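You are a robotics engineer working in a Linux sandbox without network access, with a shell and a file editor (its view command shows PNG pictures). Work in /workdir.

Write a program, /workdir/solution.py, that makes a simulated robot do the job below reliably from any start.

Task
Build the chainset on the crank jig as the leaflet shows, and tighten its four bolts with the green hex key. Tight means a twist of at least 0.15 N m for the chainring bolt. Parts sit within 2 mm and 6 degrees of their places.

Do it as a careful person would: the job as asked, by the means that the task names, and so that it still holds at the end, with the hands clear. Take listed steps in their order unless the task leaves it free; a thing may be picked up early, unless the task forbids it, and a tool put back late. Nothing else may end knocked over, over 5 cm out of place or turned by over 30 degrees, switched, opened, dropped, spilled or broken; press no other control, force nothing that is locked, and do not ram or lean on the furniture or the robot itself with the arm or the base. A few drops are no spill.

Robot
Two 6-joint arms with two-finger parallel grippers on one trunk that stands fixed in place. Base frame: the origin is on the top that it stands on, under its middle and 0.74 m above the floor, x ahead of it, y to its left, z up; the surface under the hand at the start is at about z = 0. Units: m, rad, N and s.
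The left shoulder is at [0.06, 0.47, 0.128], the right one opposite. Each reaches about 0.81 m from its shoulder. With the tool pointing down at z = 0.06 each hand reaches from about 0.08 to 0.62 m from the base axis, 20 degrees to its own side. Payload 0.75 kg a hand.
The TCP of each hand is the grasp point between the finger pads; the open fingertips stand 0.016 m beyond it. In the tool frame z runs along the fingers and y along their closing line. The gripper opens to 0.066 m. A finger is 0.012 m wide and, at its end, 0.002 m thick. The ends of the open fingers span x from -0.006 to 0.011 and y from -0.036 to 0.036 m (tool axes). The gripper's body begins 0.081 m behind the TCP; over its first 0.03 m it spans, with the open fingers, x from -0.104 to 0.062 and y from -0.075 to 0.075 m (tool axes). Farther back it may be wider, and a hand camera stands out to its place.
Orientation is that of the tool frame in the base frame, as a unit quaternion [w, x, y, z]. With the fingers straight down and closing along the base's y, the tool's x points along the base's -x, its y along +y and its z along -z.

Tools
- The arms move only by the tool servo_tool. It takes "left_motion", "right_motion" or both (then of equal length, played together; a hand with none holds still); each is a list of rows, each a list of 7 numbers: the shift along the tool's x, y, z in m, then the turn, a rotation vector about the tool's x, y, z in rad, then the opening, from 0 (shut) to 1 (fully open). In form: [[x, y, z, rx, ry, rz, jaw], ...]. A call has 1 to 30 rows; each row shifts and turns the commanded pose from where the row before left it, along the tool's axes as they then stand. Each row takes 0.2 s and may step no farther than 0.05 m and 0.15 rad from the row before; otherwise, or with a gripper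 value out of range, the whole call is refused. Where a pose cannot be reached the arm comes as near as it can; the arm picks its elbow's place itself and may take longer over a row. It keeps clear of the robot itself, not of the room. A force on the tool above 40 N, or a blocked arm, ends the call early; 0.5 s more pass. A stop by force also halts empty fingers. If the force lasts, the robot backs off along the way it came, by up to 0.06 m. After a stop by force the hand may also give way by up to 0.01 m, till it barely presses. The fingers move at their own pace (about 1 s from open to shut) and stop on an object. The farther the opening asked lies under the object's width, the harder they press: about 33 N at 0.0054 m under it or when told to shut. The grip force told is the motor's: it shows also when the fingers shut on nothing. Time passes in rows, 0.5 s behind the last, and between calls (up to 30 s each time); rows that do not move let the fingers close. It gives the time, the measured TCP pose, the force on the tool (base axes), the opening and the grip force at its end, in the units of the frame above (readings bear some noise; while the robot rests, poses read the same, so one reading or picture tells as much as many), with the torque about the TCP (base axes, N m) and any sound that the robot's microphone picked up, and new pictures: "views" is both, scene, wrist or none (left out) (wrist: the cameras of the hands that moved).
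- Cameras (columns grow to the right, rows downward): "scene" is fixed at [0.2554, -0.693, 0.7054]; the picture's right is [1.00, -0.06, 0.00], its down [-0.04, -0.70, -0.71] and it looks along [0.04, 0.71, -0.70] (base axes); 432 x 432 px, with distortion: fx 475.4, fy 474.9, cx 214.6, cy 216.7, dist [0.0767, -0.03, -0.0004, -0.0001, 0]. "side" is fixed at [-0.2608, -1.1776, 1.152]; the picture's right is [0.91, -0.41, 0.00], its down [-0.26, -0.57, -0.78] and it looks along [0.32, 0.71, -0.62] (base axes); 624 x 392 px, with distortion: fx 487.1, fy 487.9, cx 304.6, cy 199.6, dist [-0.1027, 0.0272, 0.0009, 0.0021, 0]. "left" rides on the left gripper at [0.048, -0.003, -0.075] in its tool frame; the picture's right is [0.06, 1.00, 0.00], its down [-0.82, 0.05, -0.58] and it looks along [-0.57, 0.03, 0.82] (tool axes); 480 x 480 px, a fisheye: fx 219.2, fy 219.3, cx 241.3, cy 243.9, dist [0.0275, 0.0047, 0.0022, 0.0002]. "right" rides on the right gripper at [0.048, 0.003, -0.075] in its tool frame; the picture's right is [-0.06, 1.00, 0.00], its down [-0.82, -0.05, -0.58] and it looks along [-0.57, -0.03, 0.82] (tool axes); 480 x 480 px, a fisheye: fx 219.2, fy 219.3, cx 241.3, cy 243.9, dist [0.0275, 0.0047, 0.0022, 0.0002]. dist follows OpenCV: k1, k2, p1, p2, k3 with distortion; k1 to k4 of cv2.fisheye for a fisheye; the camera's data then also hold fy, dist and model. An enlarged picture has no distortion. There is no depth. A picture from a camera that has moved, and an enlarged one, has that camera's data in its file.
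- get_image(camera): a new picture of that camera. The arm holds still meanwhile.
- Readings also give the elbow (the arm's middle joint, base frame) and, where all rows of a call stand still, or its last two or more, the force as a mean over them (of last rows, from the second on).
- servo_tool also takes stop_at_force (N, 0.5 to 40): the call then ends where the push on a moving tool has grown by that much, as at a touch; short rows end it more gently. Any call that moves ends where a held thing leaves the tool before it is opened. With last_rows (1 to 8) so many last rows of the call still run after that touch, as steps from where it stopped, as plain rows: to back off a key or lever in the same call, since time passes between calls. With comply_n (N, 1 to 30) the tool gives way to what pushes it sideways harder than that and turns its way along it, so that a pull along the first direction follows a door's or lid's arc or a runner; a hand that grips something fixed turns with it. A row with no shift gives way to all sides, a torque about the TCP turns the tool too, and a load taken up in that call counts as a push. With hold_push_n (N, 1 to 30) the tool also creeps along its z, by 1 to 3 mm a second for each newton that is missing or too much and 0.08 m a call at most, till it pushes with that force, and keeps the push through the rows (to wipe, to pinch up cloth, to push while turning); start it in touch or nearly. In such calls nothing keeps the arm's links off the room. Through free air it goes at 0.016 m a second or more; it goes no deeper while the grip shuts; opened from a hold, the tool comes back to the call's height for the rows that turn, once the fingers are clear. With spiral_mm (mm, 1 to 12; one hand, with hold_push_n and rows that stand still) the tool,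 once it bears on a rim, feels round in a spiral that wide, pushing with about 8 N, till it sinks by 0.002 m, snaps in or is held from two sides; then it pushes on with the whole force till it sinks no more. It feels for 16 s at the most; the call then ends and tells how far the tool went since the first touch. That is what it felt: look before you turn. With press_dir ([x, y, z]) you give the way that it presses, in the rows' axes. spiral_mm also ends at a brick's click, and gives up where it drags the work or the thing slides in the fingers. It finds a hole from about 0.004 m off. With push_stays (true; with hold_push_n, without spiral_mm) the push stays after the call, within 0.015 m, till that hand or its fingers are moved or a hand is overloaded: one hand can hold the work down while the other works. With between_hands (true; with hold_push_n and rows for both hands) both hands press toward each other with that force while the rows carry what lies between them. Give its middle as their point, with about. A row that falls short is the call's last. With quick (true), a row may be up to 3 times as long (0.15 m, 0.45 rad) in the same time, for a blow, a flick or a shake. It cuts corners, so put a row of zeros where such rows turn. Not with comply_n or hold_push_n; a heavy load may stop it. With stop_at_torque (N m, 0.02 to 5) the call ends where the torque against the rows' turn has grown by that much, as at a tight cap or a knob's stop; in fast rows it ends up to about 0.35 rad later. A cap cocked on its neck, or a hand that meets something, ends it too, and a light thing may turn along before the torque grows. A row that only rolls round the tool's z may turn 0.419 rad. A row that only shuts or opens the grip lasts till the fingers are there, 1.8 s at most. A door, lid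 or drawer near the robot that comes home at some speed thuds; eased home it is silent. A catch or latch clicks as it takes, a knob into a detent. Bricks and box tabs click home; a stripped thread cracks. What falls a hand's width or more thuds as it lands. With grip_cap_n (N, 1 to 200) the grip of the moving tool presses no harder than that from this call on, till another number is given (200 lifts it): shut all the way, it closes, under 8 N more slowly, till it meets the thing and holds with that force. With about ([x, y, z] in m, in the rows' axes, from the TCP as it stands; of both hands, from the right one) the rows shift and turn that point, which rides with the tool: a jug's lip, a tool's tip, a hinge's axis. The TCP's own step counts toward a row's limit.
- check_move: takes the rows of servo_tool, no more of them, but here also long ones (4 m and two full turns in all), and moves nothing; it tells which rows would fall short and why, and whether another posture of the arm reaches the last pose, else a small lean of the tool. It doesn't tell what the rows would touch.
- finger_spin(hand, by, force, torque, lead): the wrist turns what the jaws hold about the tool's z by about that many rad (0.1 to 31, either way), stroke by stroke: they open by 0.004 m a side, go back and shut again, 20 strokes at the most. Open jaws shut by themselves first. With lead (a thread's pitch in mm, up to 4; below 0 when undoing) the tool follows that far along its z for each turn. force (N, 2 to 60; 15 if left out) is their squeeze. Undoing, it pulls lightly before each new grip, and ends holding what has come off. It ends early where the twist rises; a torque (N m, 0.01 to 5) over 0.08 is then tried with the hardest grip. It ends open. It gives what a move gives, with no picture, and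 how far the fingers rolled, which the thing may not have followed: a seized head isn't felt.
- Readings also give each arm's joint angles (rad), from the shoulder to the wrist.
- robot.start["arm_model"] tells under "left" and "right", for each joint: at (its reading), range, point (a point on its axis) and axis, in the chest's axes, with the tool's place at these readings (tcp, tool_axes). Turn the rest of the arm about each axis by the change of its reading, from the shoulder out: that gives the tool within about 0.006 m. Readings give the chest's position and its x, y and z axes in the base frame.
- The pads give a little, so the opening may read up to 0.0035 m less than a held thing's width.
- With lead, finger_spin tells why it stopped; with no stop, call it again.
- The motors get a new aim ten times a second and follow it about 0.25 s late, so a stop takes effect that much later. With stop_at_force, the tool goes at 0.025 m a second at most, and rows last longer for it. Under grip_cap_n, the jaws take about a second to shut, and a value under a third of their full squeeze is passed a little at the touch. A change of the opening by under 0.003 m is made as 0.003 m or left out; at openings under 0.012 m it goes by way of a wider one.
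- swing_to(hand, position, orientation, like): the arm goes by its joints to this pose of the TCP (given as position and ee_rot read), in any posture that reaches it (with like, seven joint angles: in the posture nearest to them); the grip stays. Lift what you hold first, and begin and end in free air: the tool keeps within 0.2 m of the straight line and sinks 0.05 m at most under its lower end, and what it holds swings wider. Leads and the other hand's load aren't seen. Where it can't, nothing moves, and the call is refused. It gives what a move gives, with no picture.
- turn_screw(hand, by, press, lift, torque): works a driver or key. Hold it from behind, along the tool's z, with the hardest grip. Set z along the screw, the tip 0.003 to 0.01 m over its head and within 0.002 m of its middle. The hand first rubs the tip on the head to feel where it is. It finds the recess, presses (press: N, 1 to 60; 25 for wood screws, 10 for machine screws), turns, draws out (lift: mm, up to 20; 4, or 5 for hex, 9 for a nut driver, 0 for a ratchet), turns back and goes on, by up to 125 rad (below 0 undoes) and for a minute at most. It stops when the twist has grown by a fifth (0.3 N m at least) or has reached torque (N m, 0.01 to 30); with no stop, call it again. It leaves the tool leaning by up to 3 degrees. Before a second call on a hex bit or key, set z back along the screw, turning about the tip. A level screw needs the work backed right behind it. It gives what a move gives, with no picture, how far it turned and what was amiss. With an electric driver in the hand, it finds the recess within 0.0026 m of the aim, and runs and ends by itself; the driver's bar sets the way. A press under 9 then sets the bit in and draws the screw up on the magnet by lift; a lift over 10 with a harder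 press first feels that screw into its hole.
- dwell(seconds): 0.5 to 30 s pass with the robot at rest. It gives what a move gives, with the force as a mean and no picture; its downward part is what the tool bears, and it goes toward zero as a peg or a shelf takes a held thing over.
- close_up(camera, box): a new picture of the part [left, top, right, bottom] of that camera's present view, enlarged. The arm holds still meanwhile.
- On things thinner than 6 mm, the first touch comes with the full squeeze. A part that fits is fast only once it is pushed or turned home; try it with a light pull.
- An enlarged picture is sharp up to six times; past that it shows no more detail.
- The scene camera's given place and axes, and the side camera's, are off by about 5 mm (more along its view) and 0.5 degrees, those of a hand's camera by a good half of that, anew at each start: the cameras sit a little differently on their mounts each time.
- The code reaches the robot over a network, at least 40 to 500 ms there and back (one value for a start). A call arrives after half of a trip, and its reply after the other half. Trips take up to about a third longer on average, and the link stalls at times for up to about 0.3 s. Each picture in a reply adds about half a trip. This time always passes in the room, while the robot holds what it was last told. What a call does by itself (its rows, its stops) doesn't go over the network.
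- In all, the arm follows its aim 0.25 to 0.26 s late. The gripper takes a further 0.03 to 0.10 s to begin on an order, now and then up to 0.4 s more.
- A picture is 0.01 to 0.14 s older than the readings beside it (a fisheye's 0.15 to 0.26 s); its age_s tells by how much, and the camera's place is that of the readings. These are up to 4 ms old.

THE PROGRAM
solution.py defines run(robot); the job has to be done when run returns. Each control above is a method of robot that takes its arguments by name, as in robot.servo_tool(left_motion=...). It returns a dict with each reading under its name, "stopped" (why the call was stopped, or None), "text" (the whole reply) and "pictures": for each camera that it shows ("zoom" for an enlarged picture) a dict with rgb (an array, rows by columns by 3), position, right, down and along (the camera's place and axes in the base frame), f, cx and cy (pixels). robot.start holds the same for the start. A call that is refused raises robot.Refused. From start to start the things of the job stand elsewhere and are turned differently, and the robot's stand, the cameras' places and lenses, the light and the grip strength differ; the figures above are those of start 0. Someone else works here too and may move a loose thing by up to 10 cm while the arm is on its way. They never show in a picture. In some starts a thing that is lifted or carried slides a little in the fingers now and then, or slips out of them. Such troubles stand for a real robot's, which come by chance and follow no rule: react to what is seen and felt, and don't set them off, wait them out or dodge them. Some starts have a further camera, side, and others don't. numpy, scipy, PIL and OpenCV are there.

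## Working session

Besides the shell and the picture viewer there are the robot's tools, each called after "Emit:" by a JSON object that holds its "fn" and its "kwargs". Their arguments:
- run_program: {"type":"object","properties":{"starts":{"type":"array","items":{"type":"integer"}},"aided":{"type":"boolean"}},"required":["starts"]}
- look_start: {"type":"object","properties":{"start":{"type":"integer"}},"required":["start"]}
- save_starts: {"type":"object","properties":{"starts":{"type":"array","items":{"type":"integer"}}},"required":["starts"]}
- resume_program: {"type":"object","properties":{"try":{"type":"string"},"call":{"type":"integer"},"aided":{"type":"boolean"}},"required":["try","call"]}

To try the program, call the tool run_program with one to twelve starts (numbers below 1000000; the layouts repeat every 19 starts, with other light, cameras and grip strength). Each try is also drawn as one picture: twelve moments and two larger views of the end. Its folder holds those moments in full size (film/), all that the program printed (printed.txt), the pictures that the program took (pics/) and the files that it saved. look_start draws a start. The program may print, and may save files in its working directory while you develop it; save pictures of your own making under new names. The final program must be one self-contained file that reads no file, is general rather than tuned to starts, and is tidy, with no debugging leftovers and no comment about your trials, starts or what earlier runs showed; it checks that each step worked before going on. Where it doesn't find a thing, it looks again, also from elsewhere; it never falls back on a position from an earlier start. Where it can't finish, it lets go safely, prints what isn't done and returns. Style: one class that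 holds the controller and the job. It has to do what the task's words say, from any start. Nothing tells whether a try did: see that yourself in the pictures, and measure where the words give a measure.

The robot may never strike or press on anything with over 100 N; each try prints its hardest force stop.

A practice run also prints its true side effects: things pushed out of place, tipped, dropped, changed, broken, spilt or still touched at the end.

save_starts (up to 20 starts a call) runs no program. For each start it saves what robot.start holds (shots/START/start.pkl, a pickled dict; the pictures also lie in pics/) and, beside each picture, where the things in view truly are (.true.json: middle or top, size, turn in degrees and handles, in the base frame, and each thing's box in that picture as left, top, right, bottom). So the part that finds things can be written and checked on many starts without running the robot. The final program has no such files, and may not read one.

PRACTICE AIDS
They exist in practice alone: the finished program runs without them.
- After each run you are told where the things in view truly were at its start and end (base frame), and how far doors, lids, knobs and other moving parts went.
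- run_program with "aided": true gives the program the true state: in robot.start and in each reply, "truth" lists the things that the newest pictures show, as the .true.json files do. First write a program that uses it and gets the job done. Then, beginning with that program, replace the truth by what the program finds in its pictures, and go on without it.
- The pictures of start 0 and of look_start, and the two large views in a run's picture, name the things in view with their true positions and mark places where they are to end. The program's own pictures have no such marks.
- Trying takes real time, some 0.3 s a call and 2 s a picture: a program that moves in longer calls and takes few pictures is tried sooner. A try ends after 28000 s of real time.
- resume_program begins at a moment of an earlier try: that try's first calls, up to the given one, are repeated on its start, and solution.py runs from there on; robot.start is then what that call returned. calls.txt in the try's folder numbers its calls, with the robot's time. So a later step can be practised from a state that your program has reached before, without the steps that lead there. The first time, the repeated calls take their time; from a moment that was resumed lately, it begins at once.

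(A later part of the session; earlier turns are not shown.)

View /workdir/pics/ov.png

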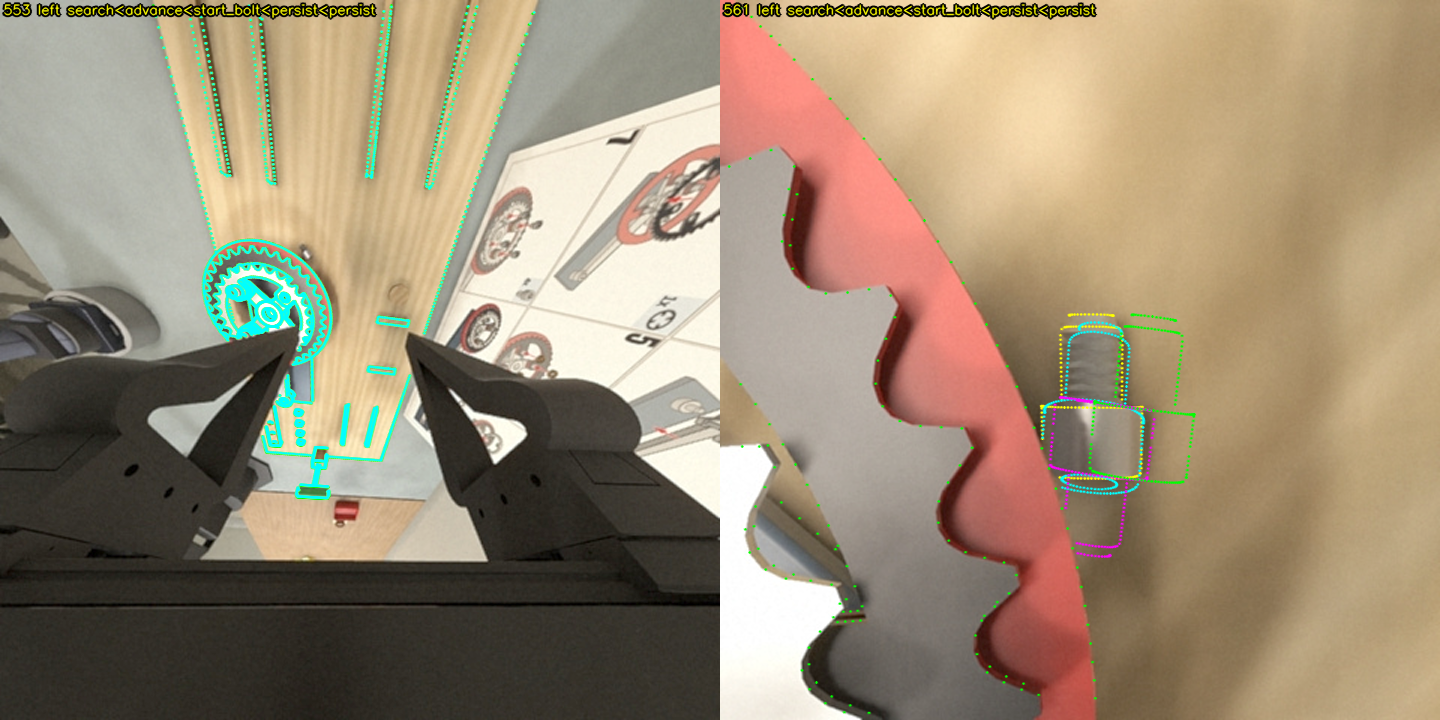

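```bash
cd /workdir; grep -n "^def \|^[A-Z_, ]* = " src/d_arm.py src/a_geom.py | cut -c1-110 | tr '\n' ';' | cut -c1-3000; echo; awk '/^def finger_points/,0' src/d_arm.py; sed -n 1,8p src/g_move.py; awk '/def flank/,/def upright/' src/g_move.py
```

```text
src/d_arm.py:3:SHOULDER = {'left': np.array([60.0, 470.0, 128.0]), 'right': np.array([60.0, -470.0, 128.0])};src/d_arm.py:4:MIRROR = {'left': np.array([-1, 1, 1, -1, 1, -1]), 'right': np.ones(6)};src/d_arm.py:5:FULL_OPENING, ELBOW_LEFTMOST = 66.0, 490.0;src/d_arm.py:6:UPPER_ARM, FOREARM, HAND = (59.55, 300.0), 300.0, 199.7;src/d_arm.py:7:JOINT_LOW = np.array([-3.054, -1.815, 0.20, -3.054, -1.832, -3.054]);src/d_arm.py:8:JOINT_HIGH = np.array([3.054, 1.221, 3.106, 3.054, 2.199, 3.054]);src/d_arm.py:9:JOINT_AXES = np.array([EZ, EY, EY, EX, EY, EX]);src/d_arm.py:10:LINKS = [np.eye(4), frame((UPPER_ARM[0], 0, UPPER_ARM[1]), (0, -np.pi / 2, 0)), at(FOREARM), n;src/d_arm.py:12:FOREARM_POINTS = np.array(list(itertools.product(np.linspace(0, FOREARM, 11), (-22, 22), (-22,;src/d_arm.py:13:HAND_BALLS = np.array([(x, side * y, z, radius) for side in (1, -1) for x, y, z, radius in (;src/d_arm.py:17:def chain(side, joints):;src/d_arm.py:26:def forward(side, joints):;src/d_arm.py:30:def jacobian(side, joints):;src/d_arm.py:37:def backward(side, tool):;src/d_arm.py:53:def elbow_reach(joints):;src/d_arm.py:57:def leeway(side, joints):;src/d_arm.py:66:def own_gap(joints, tool):;src/d_arm.py:78:def passable(path):;src/d_arm.py:82:def lead(joints, way):;src/d_arm.py:89:def hand_pose(point, heading, lean=0.0):;src/d_arm.py:94:def adjoint(pose):;src/d_arm.py:100:def read_pose(reply, side):;src/d_arm.py:105:def read_joints(reply, side):;src/d_arm.py:117:TIP_Z, TIP_MIDDLE, TIP_HALF = 15.55, 3.2, 4.96;src/d_arm.py:118:PADS = at(TIP_MIDDLE, 0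, TIP_Z - 3);src/d_arm.py:119:HAND_BOXES = [((-22, 24), (-76, 76), (-105, -79)), ((-110, -30), (-24, 24), (-140, -88)),;src/d_arm.py:121:HAND_POINTS = np.vstack([list(itertools.product(*(np.linspace(*span, int(np.ptp(span) / 18) +;src/d_arm.py:124:LEANS = {**dict.fromkeys(LARGE, {0: 0, 15: 0.4, -15: 0.4, 25: 0.6, 35: 0.9, -30: 0.9}),;src/d_arm.py:129:def finger_section(back):;src/d_arm.py:135:def both_fingers(points, opening):;src/d_arm.py:140:def finger_points(opening):;src/d_arm.py:146:def finger_outline(opening):;src/d_arm.py:155:def finger_shade(opening, pad=0.8):;src/d_arm.py:166:def pinch_pose(point, heading, lean, depth):;src/d_arm.py:173:def way_out(tool):;src/d_arm.py:178:def pinches(kind, pose, from_top=False):;src/d_arm.py:200:MAP_CORNER, MAP_SIZE = np.array([-700, -600]), np.array([1400, 1100]);src/d_arm.py:201:LEAFLET_FOOT, LEAFLET_HALF = 172, 330;src/d_arm.py:204:def terrain(pieces):;src/d_arm.py:226:def height_at(heights, points):;src/d_arm.py:231:def draped(heights, grid):;src/d_arm.py:235:def headroom(heights, points):;src/d_arm.py:239:def crowding(ground, tool, fingers):;src/a_geom.py:19:DEG = np.pi / 180;src/a_geom.py:20:EX, EY, EZ = np.eye(3);src/a_geom.py:25:def frame(shift=(0, 0, 0), turn=(0, 0, 0)):;src/a_geom.py:32:def at(x=0.0, y=0.0, z=0.0, yaw=0.0):;src/a_geom.py:36:def about(point, yaw):;src/a_geom.py:41:def nudge(six):;src/a_geom.py:45:def trimmed(pose, six):;src/a_geom.py:50:def six_of(pose):;src/a_geom.

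def finger_points(opening):
    points = [(x, y, TIP_Z - back) for back in (0, 2, 5, 9, 14, 20, 27, 35, 44, 54, 65, 78)
              for x, y in itertools.product(*(np.linspace(*span, n) for span, n in zip(finger_section(back), (5, 3))))]
    return np.vstack(both_fingers(points + list(itertools.product([31], (5, 17, 29), (-44, -60))), opening))


def finger_outline(opening):
    """The fingers' edges that their own camera sees against the bench."""
    ((far, near), (inner, outer)), ((far_up, near_up), (inner_up, outer_up)) = finger_section(0), finger_section(34)
    edges = [((far + 0.5, inner, TIP_Z), (near - 0.5, inner, TIP_Z)),
             ((far, inner, TIP_Z), (far_up, inner_up, TIP_Z - 34)),
             ((near, outer, TIP_Z), (near_up, outer_up, TIP_Z - 34))]
    return Record(name='fingers', shape=wires(np.vstack(both_fingers(edges, opening)), 0.7), pose=np.eye(4))


def finger_shade(opening, pad=0.8):
    """What the hand hides from a camera."""
    wedge = [(x, y, TIP_Z - back) for back in (-pad, 72)
             for x, y in itertools.product(*(np.add(span, (-pad, pad)) for span in finger_section(back)))]
    wedge += list(itertools.product((-27, 22), (7, 34), [-80]))
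    knuckle = [(x, y, z) for x, z in ((19, -36), (30, -45), (32, -54), (29, -62), (19, -64)) for y in (4, 30)]
    hulls = both_fingers(wedge, opening) + both_fingers(knuckle, opening)
    hulls += [list(itertools.product(*box)) for box in HAND_BOXES[:3]]
    return Record(name='hand', shape=shape([], hulls), pose=np.eye(4))


def pinch_pose(point, heading, lean, depth):
    """The tool's pose with the middle of its pads at a point and the lowest corner of its tips `depth` below."""
    back = max(0.3, (depth - TIP_HALF * abs(np.sin(lean))) / np.cos(lean))
    aside = np.sign(lean) * max(0.0, TIP_HALF - (depth - back * np.cos(lean)) / max(abs(np.sin(lean)), 1e-6))
    return hand_pose(point, heading, lean) @ at(aside - TIP_MIDDLE, 0, back - TIP_Z)


def way_out(tool):
    """The way that open fingers leave what lies between them."""
    return EZ if abs(tool[2, 1]) < 0.7 else -tool[:3, 2]


def pinches(kind, pose, from_top=False):
    """The ways to take a part at this pose: the tool's pose, the width between the fingers, and a cost.

    The key is taken by an end of its handle or, `from_top`, in line with its shaft.
    """
    if kind == 'key' and from_top:
        return [(pose @ at(z=KEY_LENGTH - 3, yaw=yaw * DEG) @ frame(turn=EX * np.pi), 16, 0) for yaw in (90, -90)]
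    if kind == 'key':
        return [(pose @ at(yaw=end) @ at(0, 26, KEY_LENGTH - KEY_HANDLE / 2, slant * DEG) @ frame(turn=EX * np.pi / 2)
                 @ at(yaw=np.pi * (slant > 0)) @ at(-TIP_MIDDLE, 0, 4.5 - TIP_Z), KEY_HANDLE, abs(slant) / 100)
                for end, slant in itertools.product((0, np.pi), range(-90, 91, 10)) if abs(slant) >= 20]
    found = []
    for point, closing, width, depths, extra in holds(kind, pose):
        for flip, (lean, cost), depth in itertools.product((1, -1), LEANS[kind].items(), depths):
            tool = pinch_pose(point, bearing(closing) + flip * np.pi / 2, lean * DEG, depth)
            unseen = kind in LARGE and (inv(tool) @ pose)[0, 3] < -15
            found.append((tool, width, extra + cost + 0.4 * (depths[0] - depth) + 2 * unseen))
    return found


# ---------------------------------------------------------------- room on the bench

MAP_CORNER, MAP_SIZE = np.array([-700, -600]), np.array([1400, 1100])
LEAFLET_FOOT, LEAFLET_HALF = 172, 330


def terrain(pieces):
    """Heights of all that stands on the bench, a cell to the millimetre, widened by each of several margins."""
    x, y = (np.arange(size) + corner for size, corner in zip(MAP_SIZE, MAP_CORNER))
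    heights = np.outer(np.clip(2.2 * (y - LEAFLET_FOOT), 0, 280), np.abs(x) < LEAFLET_HALF).astype(np.float32)
    patches = []
    for p in pieces:
        for solid in p.shape.solids:
            rings = [[apply(p.pose, np.c_[o, np.full(len(o), z)]) for o in solid.outlines]
                     for z in (solid.low[2], solid.high[2])]
            corners = np.vstack(rings[0] + rings[1])
            flat = abs(p.pose[2, 2]) > 0.9
            outlines = rings[1] if flat else [cv2.convexHull(corners[:, :2].astype(np.float32))[:, 0]]
            patches.append((corners[:, 2].max(), [o[:, :2] for o in outlines]))
    drawn = np.zeros_like(heights)
    for top, outlines in sorted(patches, key=lambda patch: patch[0]):
        cv2.fillPoly(drawn, [np.rint((o - MAP_CORNER) * 16).astype(np.int32) for o in outlines], float(top), shift=4)
    heights = np.maximum(heights, drawn)
    discs = {margin: cv2.getStructuringElement(cv2.MORPH_ELLIPSE, (2 * abs(margin) + 1,) * 2)
             for margin in (-3, 0, 2, 4, 10)}
    return {margin: (cv2.erode if margin < 0 else cv2.dilate)(heights, disc) for margin, disc in discs.items()}


def height_at(heights, points):
    cells = np.clip(np.rint(np.asarray(points)[..., :2] - MAP_CORNER).astype(int), 0, MAP_SIZE - 1)
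    return heights[cells[..., 1], cells[..., 0]]


def draped(heights, grid):
    return np.dstack([grid[..., :2], height_at(heights, grid)])


def headroom(heights, points):
    return (points[:, 2] - height_at(heights, points)).min()


def crowding(ground, tool, fingers):
    """A cost for how near the hand comes to other things; infinite where it would do more than brush them."""
    body, points = headroom(ground[10], apply(tool, HAND_POINTS)), apply(tool, fingers)
    if body < 5 or min(headroom(ground[-3], points), headroom(ground[0], points[fingers[:, 2] == TIP_Z])) < -0.5:
        return np.inf
    return max(0, 15 - body) / 10 + sum(cost for margin, cost in ((0, 6), (2, 1.5), (4, 0.5))
                                        if headroom(ground[margin], points) < -0.5)


    # ------------------------------------------------------------ moving

    def ground(self, without=()):
        return terrain(self.bench(without) + self.fixtures())

    def ease(self, arm, tool):
        return leeway(arm.side, self.joints_for(arm, tool))

    def flank(self, arm, joints):
        """Points on the forearm, the hand and its load."""
        links = self.links(arm, joints)
        return np.vstack([apply(links[2], FOREARM_POINTS), apply(links[-1], self.bulk(arm)[::2])])

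    def bulk(self, arm):
        """Points on the hand and its load, in the tool's frame."""
        return np.vstack([HAND_POINTS, finger_points(max(arm.opening, arm.jaw)),
                          outline(arm.held, arm.grip) if arm.held else np.zeros((0, 3))])

    def gap(self, arm, joints):
        """The arm's distance from the other one at these readings; less if it is near itself or its joints' ends."""
        other, tool = self.other(arm), inv(self.foot(arm)) @ self.tool(arm, joints)
        return min(cdist(self.flank(arm, joints), self.flank(other, other.joints)).min(),
                   38 + own_gap(joints, tool), 50 + 140 * leeway(arm.side, joints))

    def route(self, arm, goal):
        """A path for the tool and its load to a pose in free air: over the bench, round the mast and the other arm."""
        start, end = self.tool(arm), self.within_reach(arm, goal)
        if end is None:
            return [None]
        step = six_of(inv(start) @ goal)
        count = int(max(norm(step[:3]) / 24, norm(step[3:]) / 0.09, np.abs(end - arm.joints).max() / 0.09)) + 1
        shares = np.linspace(0, 1, 3 * count + 1)
        shares = 0.5 * shares + 0.5 * np.sin(shares * np.pi / 2) ** 2
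        direct = [(self.tool(arm, arm.joints + (end - arm.joints) * share), abs(np.sin(np.pi * share)) ** 0.7)
                  for share in shares]
        heights, points, away = self.ground()[10], self.bulk(arm), np.sign(self.foot(arm)[0, 3])
        best, widest = [None], min(20, self.gap(arm, arm.joints) - 3)
        enough = min(45, self.gap(arm, arm.joints) - 3, self.gap(arm, end) - 3)
        for aside in (0, 70, 140):
            routes = []
            for forth in (0, 50, 110, 180):
                poses = [at(bulge * away * aside, bulge * forth) @ pose for pose, bulge in direct]
                cruise = max(pose[2, 3] + 16 - headroom(heights, apply(pose, points)) for pose in poses)
                routes.append((cruise + 0.3 * forth, [at(z=max(0, cruise - pose[2, 3])) @ pose for pose in poses[::3]]))
            for _, poses in sorted(routes, key=lambda route: route[0]):
                path = self.line(arm, start, poses[0], 15) + [self.within_reach(arm, pose) for pose in poses[1:]]
                path += self.line(arm, poses[-1], self.tool(arm, end), 15)
                gap = min(self.gap(arm, joints) for joints in path) if passable(path) else -np.inf
                if gap > max(widest, enough):
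                    return path
                if gap > widest:
                    best, widest = path, gap
        return best

    def travel(self, arm, goal):
        path = self.route(arm, goal)
        if self.other(arm).watching and not passable(path):
            self.other(arm).watching = False
            self.park(self.other(arm))
            path = self.route(arm, goal)
        self.steer(arm, path)

    def upright(self, arm, point, roll, lean=0.0, carried=(0, 0, 0)):
```

```bash
cd /workdir; awk '/^def sweep/,/^def specks/' src/c_vision.py; cat tools/rep.py | cut -c1-220
```

```text
def sweep(view, camera, pieces, screens, grid, poses, count):
    """Likely places of a group of pieces that has one of the poses, shifted to anywhere on a level grid.

    `camera` and the screens are in the grid's frame. Gives the best few (score, pose).
    """
    seen = apply(inv(camera), grid)
    middle, cell, coarse = grid.mean((0, 1)), grid[0, 1, 0] - grid[0, 0, 0], seen[::2, ::2]
    covered = hidden_by(shifted(screens, inv(camera)), coarse.reshape(-1, 3)).reshape(coarse.shape[:2])
    shown = in_picture(view, seen) & (cv2.resize(covered.astype(np.uint8), seen.shape[:2]) == 0)
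    if not shown.any():
        return []
    field, peaks = edge_field(view, project(view, seen), shown), []
    for pose in poses:
        pattern = edge_pattern(shifted(pieces, at(z=-middle[2]) @ pose), camera[:3, 3] - middle, view.f[0], cell)
        scores = sum(cv2.filter2D(field[k], -1, pattern[..., k], borderType=cv2.BORDER_CONSTANT) for k in (0, 1))
        tops = np.argwhere((scores == cv2.dilate(scores, np.ones((7, 7)))) & (scores > 0.5 * scores.max()))
        tops = sorted(tops, key=lambda top: -scores[top[0], top[1]])[:count]
        peaks += [(scores[row, col], at(*grid[row, col, :2]) @ pose) for row, col in tops]
    best = []
    for score, pose in sorted(peaks, key=lambda peak: -peak[0]):
        if len(best) < count and all(apart(pose, other, 12) > 8 * cell for _, other in best):
            best.append((score, pose))
    return best


def specks(view, seen, heights, shown):
# replays controller states stored beside the pictures of a run
exec(open('/workdir/tools/sim.py').read())
from mont import mont
def load(run): return [l for f in sorted(glob.glob(f'/workdir/runs/{run}/log*.pkl')) for l in pickle.load(open(f,'rb'))]
def pic_view(l): return view_of({**l['pic'],'rgb':np.ascontiguousarray(cv2.imdecode(l['pic']['rgb'],1)[...,::-1])})
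def state(l):
    c=ChainsetBuilder.__new__(ChainsetBuilder); vars(c).update(pickle.loads(l['state'])[1]); c.sightings=[]; return c,c.arms[l['kw']['camera']]
def bolts_of(s):
    T=truth(s%19); b=[t for t in T if t['name']=='chainset board'][0]; B=inv(at(b['centre'][0]*1e3,b['centre'][1]*1e3,0,b['yaw']*DEG))
    return [(apply(B,np.array(t['centre'])*1e3),t['yaw']-b['yaw'],t['tilt']) for t in T if 'bolt' in t['name']]
def overlay(view,pieces,screens=[],scale=2,color=(0,255,0),im=None):
    s=seen_edges(view,pieces,screens)
    if im is None: im=cv2.resize(view.rgb,None,fx=scale,fy=scale,interpolation=cv2.INTER_CUBIC)
    for u in (project(view,s[:,:3])+.5)*scale-.5: cv2.circle(im,tuple(np.rint(u*16).astype(int)),int(10*scale//2+4),color,-1,cv2.LINE_AA,4)
    return im
def sheet(ims,c,name='ov'):
    ims=list(ims)
    while len(ims)%c: ims.append(np.zeros_like(ims[0]))
    cv2.imwrite(f'/workdir/pics/{name}.png',np.vstack([np.hstack(ims[i:i+c]) for i in range(0,len(ims),c)])[...,::-1])
def label(im,t,s=.45):
    im=np.ascontiguousarray(im); cv2.putText(im,t,(3,14),0,s,(0,0,0),3,cv2.LINE_AA); cv2.putText(im,t,(3,14),0,s,(255,255,0),1,cv2.LINE_AA); return im
def true_of(l,word):
    T=l['r'].get('truth') or []; b=[t for t in T if t['name']=='chainset board']
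    if b: true_of.B=inv(at(b[0]['centre'][0]*1e3,b[0]['centre'][1]*1e3,0,b[0]['yaw']*DEG)); true_of.y=b[0]['yaw']
    return [(apply(true_of.B,np.array(t['centre'])*1e3),(t['yaw']-true_of.y+180)%360-180,t.get('tilt')) for t in T if word in t['name']]
```

```bash
cd /workdir; awk '/^def specks/,/^def is_green|^def bareness/' src/c_vision.py; awk '/^def hidden_by/,/^$/' src/c_vision.py;  awk '/^def blocked/,/^$/' src/c_vision.py; awk '/def stand_by/,0' src/g_move.py; awk '/def lay_down/,/def advance/' src/h_handle.py
```

```text
def specks(view, seen, heights, shown):
    """Small things that stand out from the surface that they lie on, as (row, column), the clearest first.

    `seen` is a level grid of points on the bench's surfaces (in the camera's frame), of which `shown` are in sight.
    """
    colours = np.log(lookup(cv2.GaussianBlur(view.rgb.astype(np.float32), (0, 0), 1), project(view, seen)) + 12)
    east, north = (cv2.Scharr(colours.mean(2), cv2.CV_32F, *order, scale=1 / 32) for order in ((1, 0), (0, 1)))
    slopes = np.dstack([east ** 2 + north ** 2, east ** 2 - north ** 2, 2 * east * north])
    scores = np.zeros(heights.shape, np.float32)
    for level in np.unique(heights[shown]):
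        own = cv2.erode((shown & (heights == level)).astype(np.float32), np.ones((3, 3)), iterations=2)
        if own.sum() < 150:
            continue

        def around(values, weights, width):
            blurred = cv2.GaussianBlur(np.dstack([values, np.ones_like(own)]) * weights[..., None], (0, 0), width)
            return blurred[..., :-1] / (blurred[..., -1:] + 1e-5)

        odd, grain = np.zeros_like(own), around(slopes, own, 2)
        rough = np.maximum(grain[..., 0] - norm(grain[..., 1:]), 0) / 0.04 ** 2
        for _ in range(2):
            change = colours - around(colours, own * (1.02 - odd) ** 2, 7)
            light = change.mean(2)
            odd = (norm(change - light[..., None]) / 0.06) ** 2 + np.where(light > 0, light / 0.15, light / 0.6) ** 2
            odd = own * (odd + rough) / (1 + odd + rough)
        scores += own * (odd - around(odd, own, 14)[..., 0])
    scores = cv2.GaussianBlur(scores, (0, 0), 2.5)
    tops = np.argwhere((scores == cv2.dilate(scores, np.ones((15, 15)))) & (scores > 0.14))
    return sorted(tops, key=lambda top: -scores[top[0], top[1]])


def hidden_by(pieces, points, margin=0.0):
    """Which points the pieces hide; all in the camera's frame."""
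    hidden = np.zeros(len(points), bool)
    for p in pieces:
        back = inv(p.pose)
        hidden[~hidden] = blocked(p.shape, back[:3, 3], apply(back, (points - margin * unit(points))[~hidden]))
    return hidden

    def stand_by(self, arm, point):
        """Brings the hand's camera to where it sees a point from the side, clear of the hand that works there."""
        ground, worker, options = self.ground(), self.other(arm), []
        home = bearing(self.foot(arm)[:3, 3] - point)
        hand = shifted([finger_shade(worker.opening, 3)], self.tool(worker))
        for side, swing, lean, (out, up) in itertools.product(np.arange(-1.2, 1.3, 0.3), (0.3, -0.3, 0.7, -0.7),
                                                              (0.65, 0.9, 1.05), ((165, 125), (140, 135))):
            place = point + np.r_[polar(out, home + side), up]
            pose = hand_pose((0, 0, 0), home + side + swing, lean)
            pose = frame(place - (pose @ arm.mount)[:3, 3]) @ pose
            cost = self.strain(arm, pose, 0) + 0.3 * abs(side) + up / 30
            if cost < np.inf and self.sees(arm, pose, [point], 50).all():
                across = abs(unit(place - point) @ self.tool(worker)[:3, 1]) * (worker.held != 'key')
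                hidden = hidden_by(shifted(hand, frame(-place)), point - place + np.outer((0, 6, 12), EZ)).sum()
                options.append((cost + 2 * across + hidden + crowding(ground, pose, finger_points(FULL_OPENING)), pose))
        for cost, pose in sorted(options, key=lambda option: option[0]):
            arm.jaw = 30
            if cost < np.inf and self.gap(arm, self.joints_for(arm, pose)) > 50 and passable(self.route(arm, pose)):
                if apart(pose, self.tool(arm), 150) > 12:
                    self.travel(arm, pose)
                arm.watching = True
                return

    def park(self, arm):
        goal = nudge(self.errors[:6]) @ self.base @ PARKED[arm.side]
        if apart(self.tool(arm), goal, 150) > 40:
            self.travel(arm, goal)

    def settle(self, arm, goal, point, limits, above=0.0, tries=8):
        """Trims the joints till a point of the tool is within `limits` (level, height, tilt, yaw) of its goal.

        The joints stick and slip, so as few as possible are moved. With `above` the tool stays so much short
        of the goal along the way that the shoulder alone would take it.
        """
        weights = 1 / np.array(limits)[[0, 0, 1, 2, 2, 3]]
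        for tries_left in range(tries, -1, -1):
            tool = self.tool(arm)
            axes = np.array([link[:3, :3] @ axis for link, axis in zip(self.links(arm, arm.joints), JOINT_AXES)])
            levers = apply(tool, point) - np.array(self.links(arm, arm.joints))[:6, :3, 3]
            slopes = np.c_[np.cross(axes, levers), axes].T
            sinking = slopes[:, 1] / slopes[2, 1]
            miss = np.r_[apply(goal, point) - apply(tool, point), six_of(goal @ inv(tool))[3:]] + above * sinking
            scale = np.diag(weights)
            if above:
                scale[:2, 2] = -weights[:2] * sinking[:2]
            miss, slopes = scale @ miss, scale @ slopes
            if max(norm(miss[:2]), abs(miss[2]), norm(miss[3:5]), abs(miss[5])) < 1 or not tries_left:
                return bool(tries_left)
            options = []
            for used in list(itertools.product((0, 1), repeat=6))[1:]:
                turns = np.linalg.lstsq(slopes * used, miss, rcond=None)[0]
                cost = np.sum((miss - slopes @ turns) ** 2) + 0.15 * np.sum((slopes * used * SCATTER) ** 2)
                options.append((cost, turns))
            turns = min(options, key=lambda option: option[0])[1]
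            self.steer(arm, [arm.joints + turns])

    def lay_down(self, arm, seats):
        """Sets the held part down on the board: at one of the seats or, failing that, just as it hangs."""
        name, ground, drops = arm.held, self.ground(), (0, 1, 2.5)
        loose = self.placing(arm, arm.grip, arm.opening + 1, seats, drops, ground).seat is None
        if loose:
            points = np.vstack([outline(name, arm.grip), finger_points(arm.opening + 8)])
            tools = [self.upright(arm, np.array([x, y, 0]), roll, carried=apply(arm.grip, MIDDLES[kind_of(name)]))
                     for x, y, roll in itertools.product(range(-240, 241, 40), (30, 60), (0, 1.5, -1.5))]
            tools = [at(z=1.5 - headroom(ground[10], apply(tool, points))) @ tool for tool in tools]
            goal = min(tools, key=lambda tool: self.strain(arm, tool, 20) + tool[2, 3] / 3)
            self.park(self.other(arm))
            self.travel(arm, at(z=14) @ goal)
        else:
            place = self.approach(arm, seats, drops, 14)
            goal = at(z=place.drop + 0.3) @ place.seat @ inv(arm.grip)
        self.slide(arm, at(z=4) @ goal, 5)
        self.sink(arm, goal, 1, 2)
        self.let_go(arm)
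        if loose:
            self.lose(name, self.places[name])
        else:
            self.check_place(arm, name, (5, 5, 1, 0.02, 0.02, 0.06))

    def let_go(self, arm):
        """Opens the fingers as far as there is room, and takes them away."""
        tool, ground = self.tool(arm), self.ground()
        gap = next((gap for gap in (16, 10) if crowding(ground, tool, finger_points(arm.opening + gap)) < 1.5), 6.5)
        self.places[arm.held], arm.held = tool @ arm.grip, None
        self.set_jaw(arm, arm.opening + gap)
        self.slide(arm, frame(24 * way_out(tool)) @ tool, 6)
        self.set_jaw(arm, 46)

    def regrip(self, arm, seats):
        """Parts with what the hand holds, so that it can be taken anew."""
        if self.drives_key(arm) or (arm.held, arm.side) == ('key', 'right'):
            self.hand_over(arm)
        else:
            self.lay_down(arm, self.stopovers(arm.held, seats, self.ground()))

    def advance(self, name, seats):
```

```bash
cd /workdir; wc -l src/*; grep -n "def " src/f_look.py src/c_vision.py
```

```text
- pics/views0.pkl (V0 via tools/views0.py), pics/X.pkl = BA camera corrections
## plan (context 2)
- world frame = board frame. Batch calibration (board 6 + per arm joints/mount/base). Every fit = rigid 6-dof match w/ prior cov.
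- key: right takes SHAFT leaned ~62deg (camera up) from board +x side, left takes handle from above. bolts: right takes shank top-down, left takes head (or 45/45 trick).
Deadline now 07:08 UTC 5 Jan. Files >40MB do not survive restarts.
   221 src/a_geom.py
   170 src/b_parts.py
   287 src/c_vision.py
   247 src/d_arm.py
   142 src/e_core.py
   286 src/f_look.py
   223 src/g_move.py
   287 src/h_handle.py
   160 src/i_bolts.py
    83 src/j_job.py
     2 src/z_run.py
  2108 total
src/f_look.py:3:    def bench(self, without=()):
src/f_look.py:6:    def fixtures(self):
src/f_look.py:11:    def hands(self):
src/f_look.py:17:    def screens(self, name=None):
src/f_look.py:21:    def camera(self, arm):
src/f_look.py:24:    def blur_at(self, arm, pose):
src/f_look.py:29:    def sees(self, arm, tool, points, margin):
src/f_look.py:35:    def photo(self, arm, points, pad):
src/f_look.py:48:    def take_bearings(self, arm, view, unsure=(), bent=False):
src/f_look.py:68:    def study_fingers(self, arm):
src/f_look.py:79:    def find_board(self, pictures):
src/f_look.py:92:    def measure(self, arm, view, name, guess, spread):
src/f_look.py:99:    def identify(self, arm, view, name, point, span):
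src/f_look.py:107:        def turned_round(pose):
src/f_look.py:135:    def at_hand(self, points):
src/f_look.py:141:    def in_sight(self, arm, view, points):
src/f_look.py:149:    def suspects(self, arm, view, name, spot, heights):
src/f_look.py:163:    def search(self, names):
src/f_look.py:190:    def lose(self, name, pose):
src/f_look.py:196:    def look_at(self, arm, name, pose):
src/f_look.py:201:    def check_place(self, arm, name, spread):
src/f_look.py:214:    def check_seat(self, arm, name, seat):
src/f_look.py:227:    def measure_grip(self, arm, viewer, view):
src/f_look.py:256:    def measure_handle(self, arm, view):
src/f_look.py:264:    def check_load(self, arm, below, bent=False):
src/c_vision.py:3:def view_of(picture):
src/c_vision.py:20:def project(view, points):
src/c_vision.py:34:def in_picture(view, points, margin=3):
src/c_vision.py:40:def lookup(image, pixels):
src/c_vision.py:45:def piece(name, pose):
src/c_vision.py:50:def outline(name, pose):
src/c_vision.py:54:def shifted(pieces, motion):
src/c_vision.py:58:def hidden_by(pieces, points, margin=0.0):
src/c_vision.py:67:def seen_edges(view, pieces, screens):
src/c_vision.py:80:def is_green(view, points):
src/c_vision.py:85:def bareness(view, pose, screens):
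src/c_vision.py:95:def edge_pixels(view, edges, motion, x):
src/c_vision.py:103:def edge_peaks(view, pixels, normals, reach):
src/c_vision.py:117:def rough_fits(view, pixels, normals, slopes, weights, count):
src/c_vision.py:150:def polish(view, pixels, normals, slopes, weights, x, widths):
src/c_vision.py:167:def match(view, pieces, screens, pivot, prior):
src/c_vision.py:175:    def motion(x):
src/c_vision.py:192:def evidence(found, prior):
src/c_vision.py:198:def edge_field(view, pixels, shown):
src/c_vision.py:208:def edge_pattern(pieces, sight, focal, cell):
src/c_vision.py:227:def level_grid(middle, span, cell):
src/c_vision.py:232:def sweep(view, camera, pieces, screens, grid, poses, count):
src/c_vision.py:257:def specks(view, seen, heights, shown):
src/c_vision.py:271:        def around(values, weights, width):
```

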